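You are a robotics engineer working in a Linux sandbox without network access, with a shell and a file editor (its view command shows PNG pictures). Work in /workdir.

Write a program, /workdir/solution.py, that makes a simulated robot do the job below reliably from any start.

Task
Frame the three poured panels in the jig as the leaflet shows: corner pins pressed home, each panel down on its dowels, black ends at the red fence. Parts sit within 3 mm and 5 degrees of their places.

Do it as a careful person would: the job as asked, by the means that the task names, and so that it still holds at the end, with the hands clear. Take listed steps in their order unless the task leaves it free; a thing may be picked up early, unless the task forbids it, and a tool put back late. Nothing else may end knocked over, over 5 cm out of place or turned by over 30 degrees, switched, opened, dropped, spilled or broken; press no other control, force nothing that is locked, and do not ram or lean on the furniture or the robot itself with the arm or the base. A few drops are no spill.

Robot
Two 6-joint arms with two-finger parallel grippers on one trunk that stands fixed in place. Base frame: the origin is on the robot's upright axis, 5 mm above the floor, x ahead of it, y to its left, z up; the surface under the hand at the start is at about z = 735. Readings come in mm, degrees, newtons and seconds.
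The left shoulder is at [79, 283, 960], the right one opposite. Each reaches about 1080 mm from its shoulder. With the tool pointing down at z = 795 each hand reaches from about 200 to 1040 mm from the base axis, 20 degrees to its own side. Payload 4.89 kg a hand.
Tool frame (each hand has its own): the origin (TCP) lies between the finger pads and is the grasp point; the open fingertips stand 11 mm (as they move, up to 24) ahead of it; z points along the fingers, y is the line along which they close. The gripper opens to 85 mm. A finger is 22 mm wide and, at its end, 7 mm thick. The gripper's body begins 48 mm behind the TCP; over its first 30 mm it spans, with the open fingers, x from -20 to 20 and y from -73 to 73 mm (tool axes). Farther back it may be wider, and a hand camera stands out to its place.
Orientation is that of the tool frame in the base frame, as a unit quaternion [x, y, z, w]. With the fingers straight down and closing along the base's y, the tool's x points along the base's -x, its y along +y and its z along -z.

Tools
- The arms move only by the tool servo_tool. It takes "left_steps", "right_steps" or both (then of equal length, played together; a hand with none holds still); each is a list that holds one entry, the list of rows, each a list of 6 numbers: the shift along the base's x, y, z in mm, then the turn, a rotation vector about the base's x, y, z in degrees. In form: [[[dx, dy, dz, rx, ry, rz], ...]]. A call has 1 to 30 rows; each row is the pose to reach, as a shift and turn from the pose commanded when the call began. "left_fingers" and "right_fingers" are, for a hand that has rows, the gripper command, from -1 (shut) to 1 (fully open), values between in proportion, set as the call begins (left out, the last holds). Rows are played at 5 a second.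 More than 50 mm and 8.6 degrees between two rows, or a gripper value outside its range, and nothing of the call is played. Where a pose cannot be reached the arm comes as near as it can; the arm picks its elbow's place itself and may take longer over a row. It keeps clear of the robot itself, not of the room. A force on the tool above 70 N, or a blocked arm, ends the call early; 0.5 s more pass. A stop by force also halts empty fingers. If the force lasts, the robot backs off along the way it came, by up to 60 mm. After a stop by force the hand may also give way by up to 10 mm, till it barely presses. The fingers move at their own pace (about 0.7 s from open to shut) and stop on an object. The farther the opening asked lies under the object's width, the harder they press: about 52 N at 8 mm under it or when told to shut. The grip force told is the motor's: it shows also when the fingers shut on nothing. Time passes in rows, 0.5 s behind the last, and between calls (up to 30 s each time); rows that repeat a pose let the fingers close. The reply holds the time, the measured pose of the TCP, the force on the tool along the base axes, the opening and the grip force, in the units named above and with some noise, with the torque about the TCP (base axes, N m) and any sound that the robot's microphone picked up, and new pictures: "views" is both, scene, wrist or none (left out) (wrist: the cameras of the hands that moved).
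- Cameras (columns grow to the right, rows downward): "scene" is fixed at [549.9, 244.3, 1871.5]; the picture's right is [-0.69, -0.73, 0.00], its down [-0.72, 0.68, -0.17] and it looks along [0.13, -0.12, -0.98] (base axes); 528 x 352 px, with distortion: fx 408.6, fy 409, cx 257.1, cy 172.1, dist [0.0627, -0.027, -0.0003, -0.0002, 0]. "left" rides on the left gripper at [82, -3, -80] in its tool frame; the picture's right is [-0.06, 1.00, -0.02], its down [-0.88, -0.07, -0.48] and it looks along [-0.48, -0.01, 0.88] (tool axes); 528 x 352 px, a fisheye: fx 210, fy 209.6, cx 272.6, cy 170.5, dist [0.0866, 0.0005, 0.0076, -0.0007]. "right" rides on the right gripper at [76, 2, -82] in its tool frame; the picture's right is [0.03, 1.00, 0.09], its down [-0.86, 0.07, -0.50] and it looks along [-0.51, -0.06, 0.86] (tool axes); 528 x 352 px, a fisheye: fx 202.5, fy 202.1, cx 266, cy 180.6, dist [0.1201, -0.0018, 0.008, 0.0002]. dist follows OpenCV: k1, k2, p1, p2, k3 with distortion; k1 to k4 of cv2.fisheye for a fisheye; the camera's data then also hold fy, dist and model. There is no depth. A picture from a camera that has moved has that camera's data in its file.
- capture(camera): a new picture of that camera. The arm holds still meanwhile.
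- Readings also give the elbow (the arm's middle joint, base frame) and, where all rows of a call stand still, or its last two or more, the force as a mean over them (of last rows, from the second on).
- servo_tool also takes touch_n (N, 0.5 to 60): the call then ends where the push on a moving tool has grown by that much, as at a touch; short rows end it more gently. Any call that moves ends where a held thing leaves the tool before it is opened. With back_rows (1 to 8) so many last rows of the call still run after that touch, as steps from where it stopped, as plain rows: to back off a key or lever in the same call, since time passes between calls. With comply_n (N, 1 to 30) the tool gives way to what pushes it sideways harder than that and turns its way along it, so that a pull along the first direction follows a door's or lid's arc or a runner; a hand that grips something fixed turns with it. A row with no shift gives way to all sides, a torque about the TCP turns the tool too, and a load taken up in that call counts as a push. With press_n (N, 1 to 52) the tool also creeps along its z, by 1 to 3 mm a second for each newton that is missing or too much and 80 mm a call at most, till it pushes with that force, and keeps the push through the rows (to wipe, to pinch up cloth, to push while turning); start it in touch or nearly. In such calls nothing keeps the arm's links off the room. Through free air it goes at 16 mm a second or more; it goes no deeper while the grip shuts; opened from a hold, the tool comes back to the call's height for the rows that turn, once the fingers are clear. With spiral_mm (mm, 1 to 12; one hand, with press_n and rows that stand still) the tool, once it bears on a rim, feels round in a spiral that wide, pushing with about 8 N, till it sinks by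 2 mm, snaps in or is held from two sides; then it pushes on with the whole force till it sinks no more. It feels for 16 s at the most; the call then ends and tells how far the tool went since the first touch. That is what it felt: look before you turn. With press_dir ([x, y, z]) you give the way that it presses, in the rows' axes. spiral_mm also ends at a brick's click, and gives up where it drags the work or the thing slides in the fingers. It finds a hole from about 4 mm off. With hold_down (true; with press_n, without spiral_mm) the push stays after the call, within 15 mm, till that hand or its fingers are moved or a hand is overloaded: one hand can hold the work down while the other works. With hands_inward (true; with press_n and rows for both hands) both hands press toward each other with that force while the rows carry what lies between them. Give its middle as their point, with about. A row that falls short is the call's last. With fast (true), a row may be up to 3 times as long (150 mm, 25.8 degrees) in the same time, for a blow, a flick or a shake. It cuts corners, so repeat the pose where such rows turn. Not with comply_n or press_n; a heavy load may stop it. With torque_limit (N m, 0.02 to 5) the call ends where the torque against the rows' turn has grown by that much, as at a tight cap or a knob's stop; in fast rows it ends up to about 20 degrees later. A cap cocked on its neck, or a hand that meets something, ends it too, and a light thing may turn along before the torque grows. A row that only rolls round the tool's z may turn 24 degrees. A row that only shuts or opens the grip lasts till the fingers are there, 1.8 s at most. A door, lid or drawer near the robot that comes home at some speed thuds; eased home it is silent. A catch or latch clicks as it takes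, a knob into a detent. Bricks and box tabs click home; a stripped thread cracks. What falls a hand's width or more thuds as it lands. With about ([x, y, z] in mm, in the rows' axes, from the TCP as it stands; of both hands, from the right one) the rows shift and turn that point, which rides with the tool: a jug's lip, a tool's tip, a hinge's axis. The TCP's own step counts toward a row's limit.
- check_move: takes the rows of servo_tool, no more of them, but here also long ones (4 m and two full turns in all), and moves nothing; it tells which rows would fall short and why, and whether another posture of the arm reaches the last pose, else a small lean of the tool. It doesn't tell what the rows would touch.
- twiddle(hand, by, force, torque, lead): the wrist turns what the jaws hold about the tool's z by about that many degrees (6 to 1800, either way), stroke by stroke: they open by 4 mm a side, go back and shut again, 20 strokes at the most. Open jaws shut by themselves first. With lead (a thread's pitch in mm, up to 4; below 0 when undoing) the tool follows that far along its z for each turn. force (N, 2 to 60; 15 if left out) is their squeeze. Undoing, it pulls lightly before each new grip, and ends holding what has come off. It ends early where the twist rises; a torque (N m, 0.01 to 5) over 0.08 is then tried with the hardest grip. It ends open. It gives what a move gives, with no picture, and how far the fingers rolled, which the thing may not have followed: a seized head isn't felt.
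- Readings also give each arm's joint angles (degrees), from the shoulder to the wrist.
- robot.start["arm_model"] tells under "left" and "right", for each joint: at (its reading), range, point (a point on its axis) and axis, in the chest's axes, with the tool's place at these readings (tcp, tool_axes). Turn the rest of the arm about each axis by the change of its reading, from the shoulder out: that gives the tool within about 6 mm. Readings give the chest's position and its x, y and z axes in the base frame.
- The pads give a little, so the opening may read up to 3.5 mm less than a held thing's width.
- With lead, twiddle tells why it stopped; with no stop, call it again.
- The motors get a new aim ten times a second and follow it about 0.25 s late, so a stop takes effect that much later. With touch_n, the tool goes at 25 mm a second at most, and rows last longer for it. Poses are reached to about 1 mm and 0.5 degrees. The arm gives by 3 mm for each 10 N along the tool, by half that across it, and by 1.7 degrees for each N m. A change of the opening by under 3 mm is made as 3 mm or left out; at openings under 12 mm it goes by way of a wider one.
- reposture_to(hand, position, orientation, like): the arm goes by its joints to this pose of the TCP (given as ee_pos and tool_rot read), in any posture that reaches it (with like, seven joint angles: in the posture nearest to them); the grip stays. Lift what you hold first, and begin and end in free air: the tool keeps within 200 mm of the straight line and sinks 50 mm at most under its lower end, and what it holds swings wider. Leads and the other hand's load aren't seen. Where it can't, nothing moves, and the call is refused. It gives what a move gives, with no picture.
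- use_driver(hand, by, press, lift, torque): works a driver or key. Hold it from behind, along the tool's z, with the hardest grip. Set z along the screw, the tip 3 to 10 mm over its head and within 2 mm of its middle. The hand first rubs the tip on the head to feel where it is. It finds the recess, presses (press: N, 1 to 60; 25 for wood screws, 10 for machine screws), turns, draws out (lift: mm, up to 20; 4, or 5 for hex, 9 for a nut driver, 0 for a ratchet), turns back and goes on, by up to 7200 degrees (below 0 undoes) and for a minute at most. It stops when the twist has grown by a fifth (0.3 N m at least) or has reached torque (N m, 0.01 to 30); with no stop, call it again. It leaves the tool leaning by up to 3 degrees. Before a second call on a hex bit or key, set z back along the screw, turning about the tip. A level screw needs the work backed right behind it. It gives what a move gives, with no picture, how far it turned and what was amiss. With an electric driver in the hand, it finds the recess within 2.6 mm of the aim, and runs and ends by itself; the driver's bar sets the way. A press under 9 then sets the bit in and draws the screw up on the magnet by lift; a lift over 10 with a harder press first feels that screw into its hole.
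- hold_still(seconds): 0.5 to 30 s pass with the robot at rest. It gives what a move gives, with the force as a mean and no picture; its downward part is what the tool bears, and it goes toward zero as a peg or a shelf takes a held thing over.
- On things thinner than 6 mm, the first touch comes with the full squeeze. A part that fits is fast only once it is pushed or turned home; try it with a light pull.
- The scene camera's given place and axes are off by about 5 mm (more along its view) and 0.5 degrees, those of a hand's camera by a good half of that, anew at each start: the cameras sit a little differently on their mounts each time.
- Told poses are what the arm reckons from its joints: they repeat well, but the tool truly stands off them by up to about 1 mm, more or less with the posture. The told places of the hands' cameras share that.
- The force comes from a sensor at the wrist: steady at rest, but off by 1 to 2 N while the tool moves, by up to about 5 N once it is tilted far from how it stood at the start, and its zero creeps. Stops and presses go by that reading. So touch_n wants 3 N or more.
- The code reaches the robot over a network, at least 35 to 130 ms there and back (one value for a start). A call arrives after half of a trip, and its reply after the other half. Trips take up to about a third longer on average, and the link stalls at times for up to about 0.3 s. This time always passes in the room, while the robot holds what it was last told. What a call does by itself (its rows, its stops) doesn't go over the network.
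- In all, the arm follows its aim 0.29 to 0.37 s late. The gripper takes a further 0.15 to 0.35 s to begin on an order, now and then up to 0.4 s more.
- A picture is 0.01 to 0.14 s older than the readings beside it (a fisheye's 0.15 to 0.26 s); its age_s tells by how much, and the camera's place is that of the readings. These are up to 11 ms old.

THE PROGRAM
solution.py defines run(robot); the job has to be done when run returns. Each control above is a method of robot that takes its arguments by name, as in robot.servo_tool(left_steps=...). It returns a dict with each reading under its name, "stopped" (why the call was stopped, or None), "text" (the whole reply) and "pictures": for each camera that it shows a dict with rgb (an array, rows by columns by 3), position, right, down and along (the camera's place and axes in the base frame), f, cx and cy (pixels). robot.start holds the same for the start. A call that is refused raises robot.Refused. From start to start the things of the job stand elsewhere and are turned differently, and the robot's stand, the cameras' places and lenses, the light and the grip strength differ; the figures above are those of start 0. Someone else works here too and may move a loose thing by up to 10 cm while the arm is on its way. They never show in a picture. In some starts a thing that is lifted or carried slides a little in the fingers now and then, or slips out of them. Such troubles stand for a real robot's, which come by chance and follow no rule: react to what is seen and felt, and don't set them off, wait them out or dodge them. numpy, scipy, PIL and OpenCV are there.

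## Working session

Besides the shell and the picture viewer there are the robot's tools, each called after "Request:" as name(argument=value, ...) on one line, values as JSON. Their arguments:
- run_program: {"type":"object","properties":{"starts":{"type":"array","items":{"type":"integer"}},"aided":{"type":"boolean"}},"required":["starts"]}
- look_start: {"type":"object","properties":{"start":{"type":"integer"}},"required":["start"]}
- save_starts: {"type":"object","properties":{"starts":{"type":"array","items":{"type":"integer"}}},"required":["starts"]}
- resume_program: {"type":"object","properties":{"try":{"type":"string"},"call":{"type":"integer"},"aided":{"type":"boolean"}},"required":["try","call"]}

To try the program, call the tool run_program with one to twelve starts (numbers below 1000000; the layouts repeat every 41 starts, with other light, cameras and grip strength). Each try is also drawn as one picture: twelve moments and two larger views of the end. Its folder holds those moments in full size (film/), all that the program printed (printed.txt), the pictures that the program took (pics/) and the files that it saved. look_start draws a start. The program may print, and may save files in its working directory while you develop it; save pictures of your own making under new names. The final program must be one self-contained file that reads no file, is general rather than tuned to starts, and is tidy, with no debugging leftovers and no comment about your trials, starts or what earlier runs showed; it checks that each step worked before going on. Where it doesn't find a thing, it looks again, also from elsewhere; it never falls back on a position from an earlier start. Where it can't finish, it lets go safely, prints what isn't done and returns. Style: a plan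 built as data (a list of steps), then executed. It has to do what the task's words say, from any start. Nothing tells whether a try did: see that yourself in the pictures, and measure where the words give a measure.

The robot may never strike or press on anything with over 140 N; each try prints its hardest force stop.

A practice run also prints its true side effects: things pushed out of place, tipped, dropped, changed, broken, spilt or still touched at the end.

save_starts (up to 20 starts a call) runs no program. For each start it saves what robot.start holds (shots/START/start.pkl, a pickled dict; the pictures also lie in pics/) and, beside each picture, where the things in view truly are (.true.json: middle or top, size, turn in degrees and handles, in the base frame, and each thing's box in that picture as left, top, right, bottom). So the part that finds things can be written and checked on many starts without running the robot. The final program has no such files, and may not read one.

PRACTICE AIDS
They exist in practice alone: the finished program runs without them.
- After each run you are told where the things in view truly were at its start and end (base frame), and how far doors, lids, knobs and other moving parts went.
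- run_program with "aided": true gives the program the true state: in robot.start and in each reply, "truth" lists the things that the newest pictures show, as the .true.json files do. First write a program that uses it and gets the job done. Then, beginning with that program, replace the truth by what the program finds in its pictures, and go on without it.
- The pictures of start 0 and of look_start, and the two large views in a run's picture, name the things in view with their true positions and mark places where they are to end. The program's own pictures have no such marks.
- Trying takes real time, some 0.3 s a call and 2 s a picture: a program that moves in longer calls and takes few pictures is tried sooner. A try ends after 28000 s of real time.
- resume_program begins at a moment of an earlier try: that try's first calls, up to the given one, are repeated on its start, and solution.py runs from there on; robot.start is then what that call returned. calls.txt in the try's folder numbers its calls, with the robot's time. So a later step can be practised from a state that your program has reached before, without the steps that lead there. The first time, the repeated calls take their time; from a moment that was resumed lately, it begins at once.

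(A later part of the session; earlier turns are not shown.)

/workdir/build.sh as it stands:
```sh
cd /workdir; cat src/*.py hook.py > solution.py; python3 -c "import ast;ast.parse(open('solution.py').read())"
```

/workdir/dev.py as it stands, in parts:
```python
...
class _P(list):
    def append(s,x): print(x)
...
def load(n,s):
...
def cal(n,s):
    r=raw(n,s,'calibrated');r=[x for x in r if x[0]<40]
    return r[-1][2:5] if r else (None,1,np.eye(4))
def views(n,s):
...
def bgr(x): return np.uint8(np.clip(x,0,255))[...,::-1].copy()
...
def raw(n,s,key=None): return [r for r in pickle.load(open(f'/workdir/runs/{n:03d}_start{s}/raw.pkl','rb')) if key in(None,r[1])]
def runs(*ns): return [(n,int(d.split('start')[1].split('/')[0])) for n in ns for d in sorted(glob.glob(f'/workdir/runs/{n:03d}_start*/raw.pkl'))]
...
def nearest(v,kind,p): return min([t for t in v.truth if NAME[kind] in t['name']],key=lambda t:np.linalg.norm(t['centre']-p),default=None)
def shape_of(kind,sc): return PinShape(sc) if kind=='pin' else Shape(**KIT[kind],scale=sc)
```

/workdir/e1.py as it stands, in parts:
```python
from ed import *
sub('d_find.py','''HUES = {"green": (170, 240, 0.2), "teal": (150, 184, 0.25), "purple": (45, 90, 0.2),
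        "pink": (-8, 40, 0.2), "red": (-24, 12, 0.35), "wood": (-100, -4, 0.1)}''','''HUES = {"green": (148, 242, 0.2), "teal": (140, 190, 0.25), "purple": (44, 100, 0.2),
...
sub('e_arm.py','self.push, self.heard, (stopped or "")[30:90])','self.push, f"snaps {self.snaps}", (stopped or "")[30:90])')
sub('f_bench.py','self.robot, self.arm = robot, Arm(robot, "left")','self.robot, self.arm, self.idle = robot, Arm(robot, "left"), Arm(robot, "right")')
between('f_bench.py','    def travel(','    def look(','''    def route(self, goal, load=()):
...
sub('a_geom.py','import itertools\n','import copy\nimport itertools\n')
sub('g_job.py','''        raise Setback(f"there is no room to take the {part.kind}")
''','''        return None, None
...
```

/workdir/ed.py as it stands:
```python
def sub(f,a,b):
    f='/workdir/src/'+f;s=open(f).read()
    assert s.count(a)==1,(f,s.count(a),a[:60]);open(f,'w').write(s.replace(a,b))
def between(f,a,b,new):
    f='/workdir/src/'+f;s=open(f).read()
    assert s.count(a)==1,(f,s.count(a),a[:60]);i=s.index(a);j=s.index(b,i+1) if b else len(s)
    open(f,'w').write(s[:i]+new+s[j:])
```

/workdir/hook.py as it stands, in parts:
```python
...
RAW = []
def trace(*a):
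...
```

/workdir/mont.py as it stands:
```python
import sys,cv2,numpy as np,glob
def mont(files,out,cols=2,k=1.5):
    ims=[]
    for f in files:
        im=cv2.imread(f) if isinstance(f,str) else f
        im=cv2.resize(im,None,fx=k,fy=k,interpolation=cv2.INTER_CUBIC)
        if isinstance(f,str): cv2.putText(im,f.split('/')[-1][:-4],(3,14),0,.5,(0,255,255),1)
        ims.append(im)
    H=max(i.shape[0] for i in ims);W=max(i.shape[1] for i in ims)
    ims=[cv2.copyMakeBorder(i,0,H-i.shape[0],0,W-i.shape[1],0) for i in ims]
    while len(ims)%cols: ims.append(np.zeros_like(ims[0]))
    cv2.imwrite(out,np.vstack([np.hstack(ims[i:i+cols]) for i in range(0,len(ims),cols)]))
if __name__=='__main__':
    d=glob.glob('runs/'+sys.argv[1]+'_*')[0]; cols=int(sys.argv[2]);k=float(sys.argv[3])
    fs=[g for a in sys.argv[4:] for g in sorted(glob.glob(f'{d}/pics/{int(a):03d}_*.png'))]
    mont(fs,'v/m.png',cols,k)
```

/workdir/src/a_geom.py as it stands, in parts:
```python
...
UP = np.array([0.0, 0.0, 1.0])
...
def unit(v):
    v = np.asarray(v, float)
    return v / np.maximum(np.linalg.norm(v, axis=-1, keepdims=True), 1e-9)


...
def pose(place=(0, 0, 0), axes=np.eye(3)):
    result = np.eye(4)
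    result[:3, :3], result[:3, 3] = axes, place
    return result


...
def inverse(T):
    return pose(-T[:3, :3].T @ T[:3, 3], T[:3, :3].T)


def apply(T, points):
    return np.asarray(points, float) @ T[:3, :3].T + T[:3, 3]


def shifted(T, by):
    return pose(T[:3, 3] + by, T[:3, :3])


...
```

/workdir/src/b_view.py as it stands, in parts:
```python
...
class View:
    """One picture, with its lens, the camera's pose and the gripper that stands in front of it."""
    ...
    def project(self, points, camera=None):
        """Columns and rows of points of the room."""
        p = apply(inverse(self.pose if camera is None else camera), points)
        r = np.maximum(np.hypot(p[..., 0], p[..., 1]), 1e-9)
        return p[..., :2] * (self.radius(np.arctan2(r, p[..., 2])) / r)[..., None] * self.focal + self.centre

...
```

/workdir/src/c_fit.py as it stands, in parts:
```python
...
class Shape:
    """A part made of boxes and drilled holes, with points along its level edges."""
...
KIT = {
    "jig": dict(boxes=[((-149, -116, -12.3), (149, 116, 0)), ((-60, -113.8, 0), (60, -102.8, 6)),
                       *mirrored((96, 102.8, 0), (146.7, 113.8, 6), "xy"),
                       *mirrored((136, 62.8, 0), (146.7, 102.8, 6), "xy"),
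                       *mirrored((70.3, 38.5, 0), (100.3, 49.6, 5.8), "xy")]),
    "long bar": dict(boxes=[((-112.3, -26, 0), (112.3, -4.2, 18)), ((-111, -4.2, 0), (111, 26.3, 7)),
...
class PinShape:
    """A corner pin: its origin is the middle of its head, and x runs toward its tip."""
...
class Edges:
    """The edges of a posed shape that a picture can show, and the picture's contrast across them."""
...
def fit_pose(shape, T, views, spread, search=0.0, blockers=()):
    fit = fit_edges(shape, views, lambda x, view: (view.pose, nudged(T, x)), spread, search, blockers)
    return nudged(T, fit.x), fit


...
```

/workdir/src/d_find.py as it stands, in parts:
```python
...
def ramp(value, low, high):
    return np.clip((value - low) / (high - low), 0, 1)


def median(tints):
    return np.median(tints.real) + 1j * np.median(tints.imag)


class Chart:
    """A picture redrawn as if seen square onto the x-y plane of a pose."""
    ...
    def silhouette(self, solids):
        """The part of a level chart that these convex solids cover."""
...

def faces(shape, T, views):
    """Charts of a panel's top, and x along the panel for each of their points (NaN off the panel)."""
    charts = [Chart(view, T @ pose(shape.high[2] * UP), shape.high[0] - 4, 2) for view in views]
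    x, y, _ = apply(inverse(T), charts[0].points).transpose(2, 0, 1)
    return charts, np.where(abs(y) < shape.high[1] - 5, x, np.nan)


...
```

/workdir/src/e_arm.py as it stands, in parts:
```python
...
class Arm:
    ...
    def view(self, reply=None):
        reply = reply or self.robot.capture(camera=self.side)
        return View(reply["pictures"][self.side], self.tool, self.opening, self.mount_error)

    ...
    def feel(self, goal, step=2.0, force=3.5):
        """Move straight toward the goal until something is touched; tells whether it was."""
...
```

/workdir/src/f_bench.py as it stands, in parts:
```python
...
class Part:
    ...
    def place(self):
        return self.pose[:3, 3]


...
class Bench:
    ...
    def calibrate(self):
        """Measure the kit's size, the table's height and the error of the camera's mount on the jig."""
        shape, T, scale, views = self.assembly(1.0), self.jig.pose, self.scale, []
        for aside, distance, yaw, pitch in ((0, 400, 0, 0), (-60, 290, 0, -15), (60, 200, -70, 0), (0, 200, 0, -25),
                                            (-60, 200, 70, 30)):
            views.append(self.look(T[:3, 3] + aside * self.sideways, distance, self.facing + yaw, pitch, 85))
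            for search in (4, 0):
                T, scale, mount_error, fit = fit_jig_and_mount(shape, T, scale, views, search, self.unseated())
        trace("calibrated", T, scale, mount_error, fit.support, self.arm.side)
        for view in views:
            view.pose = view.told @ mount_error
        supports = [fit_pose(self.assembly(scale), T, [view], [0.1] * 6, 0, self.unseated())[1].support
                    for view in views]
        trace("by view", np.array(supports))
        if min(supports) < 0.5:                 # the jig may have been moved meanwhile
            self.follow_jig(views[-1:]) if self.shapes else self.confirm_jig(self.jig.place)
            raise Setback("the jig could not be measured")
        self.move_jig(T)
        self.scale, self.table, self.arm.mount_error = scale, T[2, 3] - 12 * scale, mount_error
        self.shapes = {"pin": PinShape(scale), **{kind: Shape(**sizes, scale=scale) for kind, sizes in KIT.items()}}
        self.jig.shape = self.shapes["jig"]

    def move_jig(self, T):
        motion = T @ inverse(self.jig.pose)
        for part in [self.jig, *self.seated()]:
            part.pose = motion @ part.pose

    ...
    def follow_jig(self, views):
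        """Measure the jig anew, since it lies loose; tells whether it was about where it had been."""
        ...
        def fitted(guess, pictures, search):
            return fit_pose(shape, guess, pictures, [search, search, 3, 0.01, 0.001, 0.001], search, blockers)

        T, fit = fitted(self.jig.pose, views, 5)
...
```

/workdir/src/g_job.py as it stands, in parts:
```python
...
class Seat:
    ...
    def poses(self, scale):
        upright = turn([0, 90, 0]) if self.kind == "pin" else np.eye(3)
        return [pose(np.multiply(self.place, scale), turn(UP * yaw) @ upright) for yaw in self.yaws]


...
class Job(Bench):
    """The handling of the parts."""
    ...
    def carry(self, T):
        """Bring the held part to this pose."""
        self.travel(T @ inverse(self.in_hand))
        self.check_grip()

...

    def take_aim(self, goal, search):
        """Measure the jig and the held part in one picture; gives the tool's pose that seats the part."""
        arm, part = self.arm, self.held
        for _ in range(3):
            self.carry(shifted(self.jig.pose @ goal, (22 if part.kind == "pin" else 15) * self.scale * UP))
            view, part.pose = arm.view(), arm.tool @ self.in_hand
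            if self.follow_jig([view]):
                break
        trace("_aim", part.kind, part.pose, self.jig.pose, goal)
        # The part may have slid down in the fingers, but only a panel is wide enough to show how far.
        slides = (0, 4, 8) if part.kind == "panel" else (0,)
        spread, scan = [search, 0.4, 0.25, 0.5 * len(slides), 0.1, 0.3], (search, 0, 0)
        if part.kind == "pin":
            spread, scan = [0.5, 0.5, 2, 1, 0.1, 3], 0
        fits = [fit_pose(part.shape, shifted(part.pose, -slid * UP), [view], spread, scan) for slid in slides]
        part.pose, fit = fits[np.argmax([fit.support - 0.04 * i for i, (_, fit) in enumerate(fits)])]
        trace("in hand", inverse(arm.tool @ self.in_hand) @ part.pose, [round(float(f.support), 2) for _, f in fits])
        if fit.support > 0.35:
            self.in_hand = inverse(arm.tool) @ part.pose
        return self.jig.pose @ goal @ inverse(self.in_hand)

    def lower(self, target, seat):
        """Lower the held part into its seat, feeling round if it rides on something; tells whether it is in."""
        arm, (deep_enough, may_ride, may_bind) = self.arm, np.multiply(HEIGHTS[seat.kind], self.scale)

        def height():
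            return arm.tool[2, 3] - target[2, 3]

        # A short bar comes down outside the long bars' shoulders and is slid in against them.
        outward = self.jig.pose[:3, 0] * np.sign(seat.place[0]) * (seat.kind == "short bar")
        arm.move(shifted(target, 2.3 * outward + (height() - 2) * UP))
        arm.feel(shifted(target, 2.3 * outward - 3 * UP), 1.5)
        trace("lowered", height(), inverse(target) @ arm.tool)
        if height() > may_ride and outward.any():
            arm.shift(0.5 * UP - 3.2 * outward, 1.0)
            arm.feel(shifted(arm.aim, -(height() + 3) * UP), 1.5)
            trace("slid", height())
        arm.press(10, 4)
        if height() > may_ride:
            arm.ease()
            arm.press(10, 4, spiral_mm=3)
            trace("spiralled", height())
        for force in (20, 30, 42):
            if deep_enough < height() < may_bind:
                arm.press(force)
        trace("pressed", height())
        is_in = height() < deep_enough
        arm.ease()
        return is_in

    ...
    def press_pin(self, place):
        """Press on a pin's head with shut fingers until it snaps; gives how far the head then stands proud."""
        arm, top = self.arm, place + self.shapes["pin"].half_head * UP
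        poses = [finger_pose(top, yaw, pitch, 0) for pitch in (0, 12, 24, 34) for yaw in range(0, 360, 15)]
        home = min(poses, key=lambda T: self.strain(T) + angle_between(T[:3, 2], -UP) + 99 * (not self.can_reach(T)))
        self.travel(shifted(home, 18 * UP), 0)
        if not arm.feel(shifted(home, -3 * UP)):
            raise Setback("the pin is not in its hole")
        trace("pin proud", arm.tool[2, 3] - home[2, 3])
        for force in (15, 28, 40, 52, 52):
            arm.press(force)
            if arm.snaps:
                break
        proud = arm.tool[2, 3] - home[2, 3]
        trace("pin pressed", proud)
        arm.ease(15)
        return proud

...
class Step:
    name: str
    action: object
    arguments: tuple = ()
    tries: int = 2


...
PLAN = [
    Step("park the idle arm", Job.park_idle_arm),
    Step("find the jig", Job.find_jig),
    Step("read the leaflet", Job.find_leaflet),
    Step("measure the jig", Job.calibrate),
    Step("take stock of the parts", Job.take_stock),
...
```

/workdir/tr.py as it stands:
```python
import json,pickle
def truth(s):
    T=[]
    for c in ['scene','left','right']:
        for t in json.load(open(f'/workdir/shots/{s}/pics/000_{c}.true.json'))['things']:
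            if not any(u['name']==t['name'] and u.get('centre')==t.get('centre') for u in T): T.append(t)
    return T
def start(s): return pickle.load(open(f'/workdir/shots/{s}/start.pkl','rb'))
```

```bash
cd /workdir && cat >> dev.py <<'E'
def assembly_of(k,sc):
    seats=[st.arguments[0] for st in PLAN if st.action is Job.fill][:k]
    members=[(KIT['jig'],pose())]+[(KIT[x.kind],x.poses(1.0)[0]) for x in seats if x.kind in KIT]
    return Shape(*([apply(T, item) for sizes, T in members for item in sizes.get(key, ())] for key in ("boxes", "holes")), sc)
def overlay(v,items,c,half=(110,75),z=3):
    im=cv2.resize(v.raw,None,fx=z,fy=z,interpolation=cv2.INTER_CUBIC)
    for sh,T,col in items:
        for p in Edges(v,v.pose,sh,T,2,()).at: cv2.circle(im,tuple(np.int32((p+.5)*z)),1,col,-1)
    c=v.project(c)*z;return cv2.getRectSubPix(im,(2*half[0]*z,2*half[1]*z),(float(c[0]),float(c[1])))
E
python3 - <<'E'
from dev import *
n,s=18,338;V=views(n,s);sc=cal(n,s)[1];A=assembly_of(4,sc);ims=[]
for r in raw(n,s,'_aim'):
    if r[0] in (259,295): v=V[r[0]];ims.append(overlay(v,[(A,r[4],(0,255,0)),(PinShape(sc),r[3],(255,0,255))],r[3][:3,3]))
cv2.imwrite('o.png',np.hstack(ims)[:330])
E
```

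```text
(no output)
```

View /workdir/o.png

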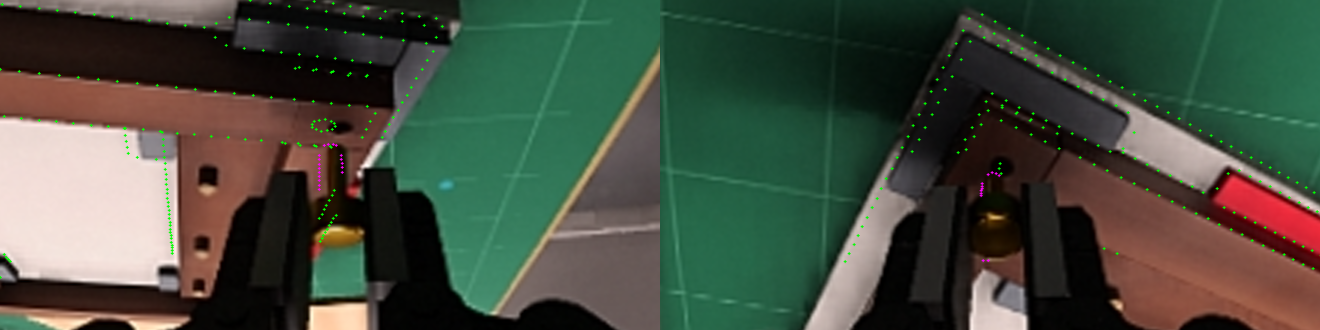

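```bash
cd /workdir && cat > mk.py <<'E'
# collect follow_jig cases
from dev import *
C=[]
for n,s in runs(*map(int,sys.argv[1:])):
    R=raw(n,s)
    if not any(r[1]=='_aim' for r in R): continue
    V=views(n,s);k=-1;names=[];bias=None
    for i,r in enumerate(R):
        if r[1]=='calibrated': sc=r[3]
        if r[1]=='STEP' and r[2].startswith('seat') and r[2] not in names: names.append(r[2])
        if r[1]=='_aim' and R[i-1][1]=='jig':
            v=V[r[0]];v.clear;tj=nearest(v,'jig',r[4][:3,3])
            C.append(dict(id=(n,s,r[0]),kind=r[2],view=v.__dict__,sc=sc,k=len(names)-1,prior=r[4]@inverse(R[i-1][2]),got=r[4],goal=r[5],part=r[3],true=tj['centre'] if tj else None,tpart=nearest(v,r[2],r[3][:3,3])))
for c in C:
    for key in('rgb','light'): del c['view'][key]
pickle.dump(C,open('aims.pkl','wb'));print(len(C))
E
cat >> dev.py <<'E'
def aims():
    C=pickle.load(open('/workdir/aims.pkl','rb'))
    for c in C:
        v=View.__new__(View);v.__dict__=c['view'];v.rgb=cv2.GaussianBlur(np.float32(v.raw[...,::-1]),(0,0),0.6);v.light=255*(v.rgb/255)**1.8;c['view']=v
    return C
E
python3 mk.py 17 18; cat > t20.py <<'E'
from dev import *
for c in aims():
    A=assembly_of(c['k'],c['sc']);v=c['view'];g=c['goal'][:3,3]
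    T0,f0=fit_pose(A,c['prior'],[v],[5,5,3,.01,.001,.001],5)
    T1,f1=fit_pose(A,c['prior'],[v],[5,5,3,.01,.001,.001],0)
    T2,f2=fit_pose(A,T1,[v],[5,5,3,1,.3,.3],0)
    d=np.linalg.norm(apply(T0,g)-apply(T1,g));e=[(T[:2,3]-c['true'][:2]).round(1) for T in (T0,T1,T2)]
    if d>1 or max(np.linalg.norm(e[0]),np.linalg.norm(e[1]))>2: print(*c['id'],c['kind'][:3],round(d,1),*e,np.round([f0.support,f1.support,f2.support],2),round(T2[2,3]-T1[2,3],1))
E
python3 t20.py
```

```text
173
17 20 297 pin 0.0 [ 1.8 -1.4] [ 1.8 -1.4] [ 1.3 -0.7] [0.71 0.72 0.86] 1.0
17 20 341 pin 0.0 [ 0.8 -2.6] [ 0.8 -2.6] [-0.5 -1.2] [0.65 0.65 0.85] 1.1
17 22 208 pin 2.6 [ 2.1 -2.7] [ 0.5 -0.8] [-0.4 -1. ] [0.75 0.7  0.79] 0.5
17 22 251 pin 4.1 [1.4 1. ] [ 4.4 -2.3] [ 4.  -2.4] [0.72 0.58 0.6 ] -0.1
18 250 225 pin 0.0 [ 1.8 -1.3] [ 1.8 -1.3] [ 1.1 -0.9] [0.82 0.82 0.89] 0.6
18 338 132 sho 0.0 [-0.5  2.4] [-0.5  2.4] [-0.8  1.5] [0.68 0.68 0.82] 1.0
18 338 295 pin 2.4 [0.7 4.5] [-0.1  2.3] [-0.6  1.9] [0.64 0.65 0.66] 0.3
18 338 489 pan 0.0 [0.9 2.5] [0.9 2.5] [0.9 1.6] [0.53 0.53 0.65] 1.2
18 338 545 pan 0.0 [0.7 2.3] [0.7 2.3] [0.7 1.4] [0.58 0.58 0.69] 1.3
18 338 571 pan 0.0 [1.2 2.2] [1.2 2.2] [1.2 1.5] [0.54 0.54 0.64] 1.2
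18 338 597 pan 0.0 [1.3 2.2] [1.3 2.2] [1.  1.3] [0.49 0.49 0.61] 1.3
18 338 635 pan 0.0 [0.8 3.5] [0.8 3.6] [0.4 3.1] [0.58 0.58 0.63] 0.2
18 338 661 pan 8.3 [-8.1 -1.9] [ 0.  -0.4] [0.  0.6] [0.33 0.26 0.33] -1.6
18 422 106 lon 0.0 [-3.8 -0.3] [-3.8 -0.3] [-1.8 -0.8] [0.72 0.71 0.85] 1.8
18 465 259 pin 0.0 [1.7 1.4] [1.7 1.4] [0.9 0.7] [0.86 0.86 0.9 ] 0.9
18 465 343 pin 0.0 [ 1.9 -0.7] [ 1.9 -0.7] [0.8 0.8] [0.68 0.68 0.78] 1.0
18 679 80 lon 0.0 [-2.   2.9] [-2.   2.9] [-1.   0.9] [0.64 0.64 0.84] 2.2
```

```bash
cd /workdir && cat > t21.py <<'E'
from dev import *
import collections
E=collections.defaultdict(list)
for c in aims():
    if c['id'][1]==338 and c['id'][2]>480 or c['id'][1]==422: continue
    A=assembly_of(c['k'],c['sc']);v=c['view'];sc=c['sc'];kind=c['kind'];sh=shape_of(kind,sc)
    spread,scan=([3,.4,.25,.5,.1,.3],(3,0,0)) if kind!='pin' else ([.5,.5,2,1,.1,3],0)
    P,f=fit_pose(sh,c['part'],[v],spread,scan)
    if f.support<.35: P=c['part']
    mid=(7.8*sc,0,0) if kind=='pin' else (0,0,9*sc)
    ax=unit(v.tool[:3,0]*(1,1,0));B=np.array([ax,np.cross(UP,ax),UP])
    E[kind,'a part nominal'].append([*(B@(apply(c['part'],mid)-c['tpart']['centre'])),0])
    E[kind,'b part fitted'].append([*(B@(apply(P,mid)-c['tpart']['centre'])),f.support])
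    for name,sp in(('c fixed',[5,5,3,.01,.001,.001]),('d z',[5,5,3,1,.001,.001]),('e all',[5,5,3,1,.3,.3])):
        T,f=fit_pose(A,c['prior'],[v],sp,5)
        E[kind,name].append([*(B@(apply(T,(0,0,-3.1*sc))-c['true'])),f.support])
for k in sorted(E):
    a=np.array(E[k]);print(k,len(a),'median',np.median(a,0),'sd',a.std(0))
E
python3 t21.py
```

```text
('long bar', 'a part nominal') 36 median [ 0.16 -0.02  0.24  0.  ] sd [0.53 0.52 0.97 0.  ]
('long bar', 'b part fitted') 36 median [ 0.24 -0.09  0.2   0.66] sd [0.54 0.62 1.   0.1 ]
('long bar', 'c fixed') 36 median [-0.    0.07  0.19  0.8 ] sd [0.59 0.97 0.34 0.05]
('long bar', 'd z') 36 median [-0.18 -0.14  0.51  0.82] sd [0.59 0.8  0.53 0.03]
('long bar', 'e all') 36 median [-0.14 -0.21  0.74  0.83] sd [0.59 0.79 0.57 0.03]
('panel', 'a part nominal') 38 median [-0.11  0.01  0.36  0.  ] sd [0.55 0.26 2.59 0.  ]
('panel', 'b part fitted') 38 median [-0.23  0.    0.3   0.82] sd [0.46 0.35 2.59 0.23]
('panel', 'c fixed') 38 median [ 0.23 -0.33  0.14  0.69] sd [0.6  0.74 0.39 0.08]
('panel', 'd z') 38 median [ 0.13 -0.23  0.64  0.77] sd [0.58 0.69 0.54 0.04]
('panel', 'e all') 38 median [ 0.17 -0.26  0.63  0.79] sd [0.6  0.91 0.6  0.03]
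('pin', 'a part nominal') 55 median [-0.03  0.2  -0.05  0.  ] sd [0.68 0.53 0.73 0.  ]
('pin', 'b part fitted') 55 median [-0.37  0.04 -0.08  0.77] sd [0.74 0.64 0.69 0.21]
('pin', 'c fixed') 55 median [-0.91 -0.05  0.13  0.73] sd [0.92 0.97 0.38 0.09]
('pin', 'd z') 55 median [ 0.02 -0.1   0.47  0.76] sd [0.79 1.02 0.55 0.06]
('pin', 'e all') 55 median [-0.13 -0.1   0.45  0.78] sd [0.86 0.99 0.48 0.07]
('short bar', 'a part nominal') 27 median [-0.03  0.1   0.45  0.  ] sd [0.6  0.4  0.74 0.  ]
('short bar', 'b part fitted') 27 median [ 0.08 -0.21  0.44  0.64] sd [0.55 0.48 0.7  0.11]
('short bar', 'c fixed') 27 median [0.19 0.12 0.08 0.72] sd [0.64 0.79 0.43 0.09]
('short bar', 'd z') 27 median [0.05 0.1  0.6  0.8 ] sd [0.64 0.72 0.78 0.04]
('short bar', 'e all') 27 median [0.1  0.16 0.73 0.8 ] sd [0.65 0.72 0.74 0.04]
```

```bash
cd /workdir && python3 - <<'E'
from ed import *
sub('d_find.py','''def faces(''','''def spot_hole(view, place, hidden):
    """The middle of the drilled hole near this place, unless the given solids hide it."""
    chart = Chart(view, pose(place), 12, 0.3)
    shade = np.log(chart.rgb[..., 0] + 15)
    dark = ramp(np.median(shade) - shade, 0.1, 0.5)
    dark[~chart.seen | ndimage.binary_dilation(chart.silhouette(hidden), iterations=4)] = 0.2
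    radius = np.linalg.norm(chart.points - place, axis=-1)
    disc, ring = (cv2.filter2D(dark, -1, zone / zone.sum()) for zone in (radius < 2.8, abs(radius - 4.3) < 1.1))
    score = (disc - ring) * (radius < 5)
    trace("hole", chart.points[score >= 0.85 * score.max()].mean(0) - place, score.max())
    return chart.points[score >= 0.85 * score.max()].mean(0) if score.max() > 0.4 else place


def faces(''')
E
cat > t22.py <<'E'
from dev import *
import dev
dev.TRACE=[]
rows=[];ims=[]
for c in aims():
    if c['kind']!='pin': continue
    A=assembly_of(c['k'],c['sc']);v=c['view'];sc=c['sc'];sh=PinShape(sc)
    T,f=fit_pose(A,c['prior'],[v],[5,5,3,1,.001,.001],5);top=apply(T,c['goal'][:3,3]-4.3*sc*UP)
    h=spot_hole(v,top,apply(c['part'],sh.solids));q=RAW[-1][3]
    ax=unit(v.tool[:3,0]*(1,1,0));d=np.array([ax,np.cross(UP,ax)])@(h-top);rows.append([*d,q])
    ch=Chart(v,pose(top),12,.3);im=bgr(ch.rgb*1.5);cv2.circle(im,tuple(np.int32(np.rint((h-top)[:2]/.3+40))),1,(0,255,0) if q>.4 else (0,0,255),-1);ims.append(im[:80,:80])
    if np.linalg.norm(d)>1.2 or q<.5: print(c['id'],d,round(float(q),2))
a=np.array(rows);print(np.median(a,0),a.std(0))
while len(ims)%14: ims.append(ims[0]*0)
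cv2.imwrite('o.png',np.vstack([np.hstack(ims[i:i+14]) for i in range(0,len(ims),14)]))
E
python3 t22.py
```

```text
(17, 20, 385) [1.26 0.1 ] 0.78
(17, 22, 208) [ 1.16 -2.94] 0.8
(17, 22, 251) [2.  0.3] 0.8
(17, 27, 317) [ 1.34 -0.25] 0.66
(18, 250, 184) [1.35 0.01] 0.66
(18, 250, 277) [ 1.52 -0.03] 0.68
(18, 294, 302) [1.43 0.07] 0.66
(18, 338, 170) [0. 0.] 0.25
(18, 338, 295) [0. 0.] 0.33
(18, 380, 206) [1.53 0.83] 0.76
(18, 380, 309) [1.66 0.41] 0.75
(18, 422, 277) [1.68 0.13] 0.7
(18, 422, 318) [1.68 0.5 ] 0.67
(18, 507, 236) [ 1.44 -0.12] 0.81
(18, 507, 324) [ 1.28 -0.41] 0.75
[0.77 0.   0.78] [0.49 0.49 0.12]
```

View /workdir/o.png

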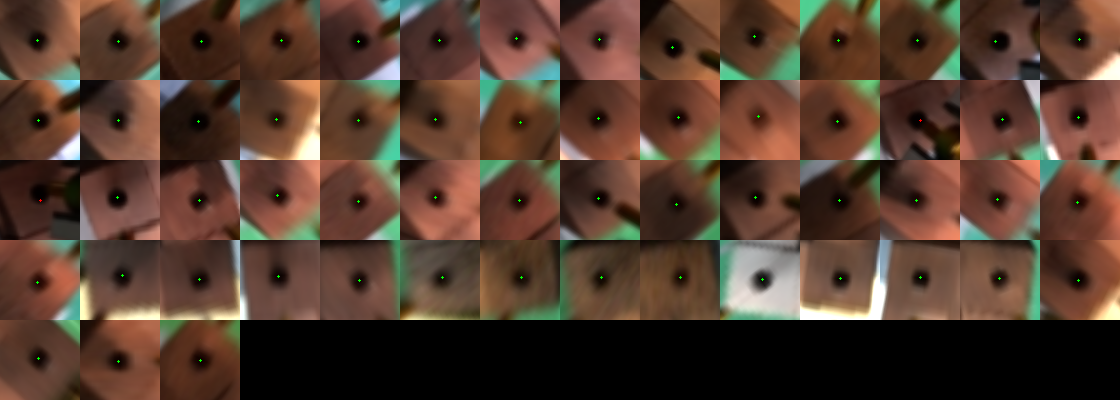

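```bash
cd /workdir && python3 - <<'E'
from ed import *
sub('d_find.py','iterations=4)] = 0.2','iterations=4)] = 0.4')
sub('d_find.py','if score.max() > 0.4 else place','if score.max() > 0.25 else place')
sub('f_bench.py','''            return fit_pose(shape, guess, pictures, [search, search, 3, 0.01, 0.001, 0.001], search, blockers)
''','''            return fit_pose(shape, guess, pictures, [search, search, 3, 1, 0.001, 0.001], search, blockers)
''')
sub('f_bench.py','''        self.move_jig(T)
        return stayed''','''        self.move_jig(shifted(T, (self.jig.place[2] - T[2, 3]) * UP))
        return stayed''')
between('g_job.py','    def take_aim(','    def lower(','''    def measure_in_hand(self, view, search):
        """Find how the held part sits. It may have slid down, but only a panel is wide enough to show how far."""
        part, T = self.held, self.arm.tool @ self.in_hand
        slides = (0, 4, 8) if part.kind == "panel" else (0,)
        spread, scan, least = [search, 0.4, 0.25, 0.5 * len(slides), 0.1, 0.3], (search, 0, 0), 0.35
        if part.kind == "pin":
            spread, scan, least = [0.5, 0.5, 2, 1, 0.1, 3], 0, 0.5
        fits = [fit_pose(part.shape, shifted(T, -slid * UP), [view], spread, scan) for slid in slides]
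        found, fit = fits[np.argmax([fit.support - 0.04 * i for i, (_, fit) in enumerate(fits)])]
        trace("in hand", inverse(T) @ found, [round(float(f.support), 2) for _, f in fits], fit.ends)
        if fit.support > least:
            self.in_hand = inverse(self.arm.tool) @ found

    def take_aim(self, goal, search):
        """Measure the jig and the held part in one picture; gives the tool's pose that seats the part."""
        arm, part = self.arm, self.held
        for _ in range(3):
            self.carry(shifted(self.jig.pose @ goal, (22 if part.kind == "pin" else 15) * self.scale * UP))
            view, part.pose = arm.view(), arm.tool @ self.in_hand
            if self.follow_jig([view]):
                break
        trace("_aim", part.kind, part.pose, self.jig.pose, goal)
        self.measure_in_hand(view, search)
        home = self.jig.pose @ goal
        if part.kind == "pin":
            hole = spot_hole(view, home[:3, 3] - part.shape.half_head * UP, apply(part.pose, part.shape.solids))
            home[:2, 3] = hole[:2]
        return home @ inverse(self.in_hand)

''')
sub('g_job.py','''        if not arm.feel(shifted(home, -3 * UP)):
''','''        if not arm.feel(shifted(home, -3 * UP)) or arm.tool[2, 3] - home[2, 3] > 13 * self.scale:
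''')
sub('g_job.py','tries: int = 2','tries: int = 3')
E
sed -i 's/top=apply(T,c/T[2,3]=c["prior"][2,3];top=apply(T,c/' t22.py; python3 t22.py; sh build.sh
```

```text
(17, 19, 277) [-1.26 -0.36] 0.84
(17, 20, 341) [-1.87  0.41] 0.84
(17, 20, 385) [-1.37  0.08] 0.8
(17, 22, 208) [ 1.06 -2.97] 0.81
(17, 27, 317) [ 1.23 -0.28] 0.6
(18, 294, 249) [ 1.86 -0.22] 0.7
(18, 338, 170) [ 0.84 -0.24] 0.27
(18, 338, 259) [-1.75 -0.4 ] 0.79
(18, 338, 295) [1.31 2.64] 0.33
(18, 422, 318) [1.29 0.49] 0.67
(18, 549, 183) [ 1.41 -0.2 ] 0.8
(18, 633, 223) [-1.38  0.05] 0.89
(18, 633, 305) [-1.48  0.03] 0.83
[0.09 0.05 0.79] [0.83 0.6  0.12]
```

```bash
cd /workdir && python3 - <<'E'
from ed import *
sub('g_job.py','''            home[:2, 3] = hole[:2]
''','''            error = (hole - home[:3, 3]) * (1, 1, 0)
            home = shifted(home, error * np.interp(np.linalg.norm(error), (1.5, 2.5), (0.4, 1)))
''')
E
sh build.sh; python3 -c "print([(s,s%41) for s in (208,591,720,762,804,846,889,932,974,155,197,239)])"
```

```text
[(208, 3), (591, 17), (720, 23), (762, 24), (804, 25), (846, 26), (889, 28), (932, 30), (974, 31), (155, 32), (197, 33), (239, 34)]
```

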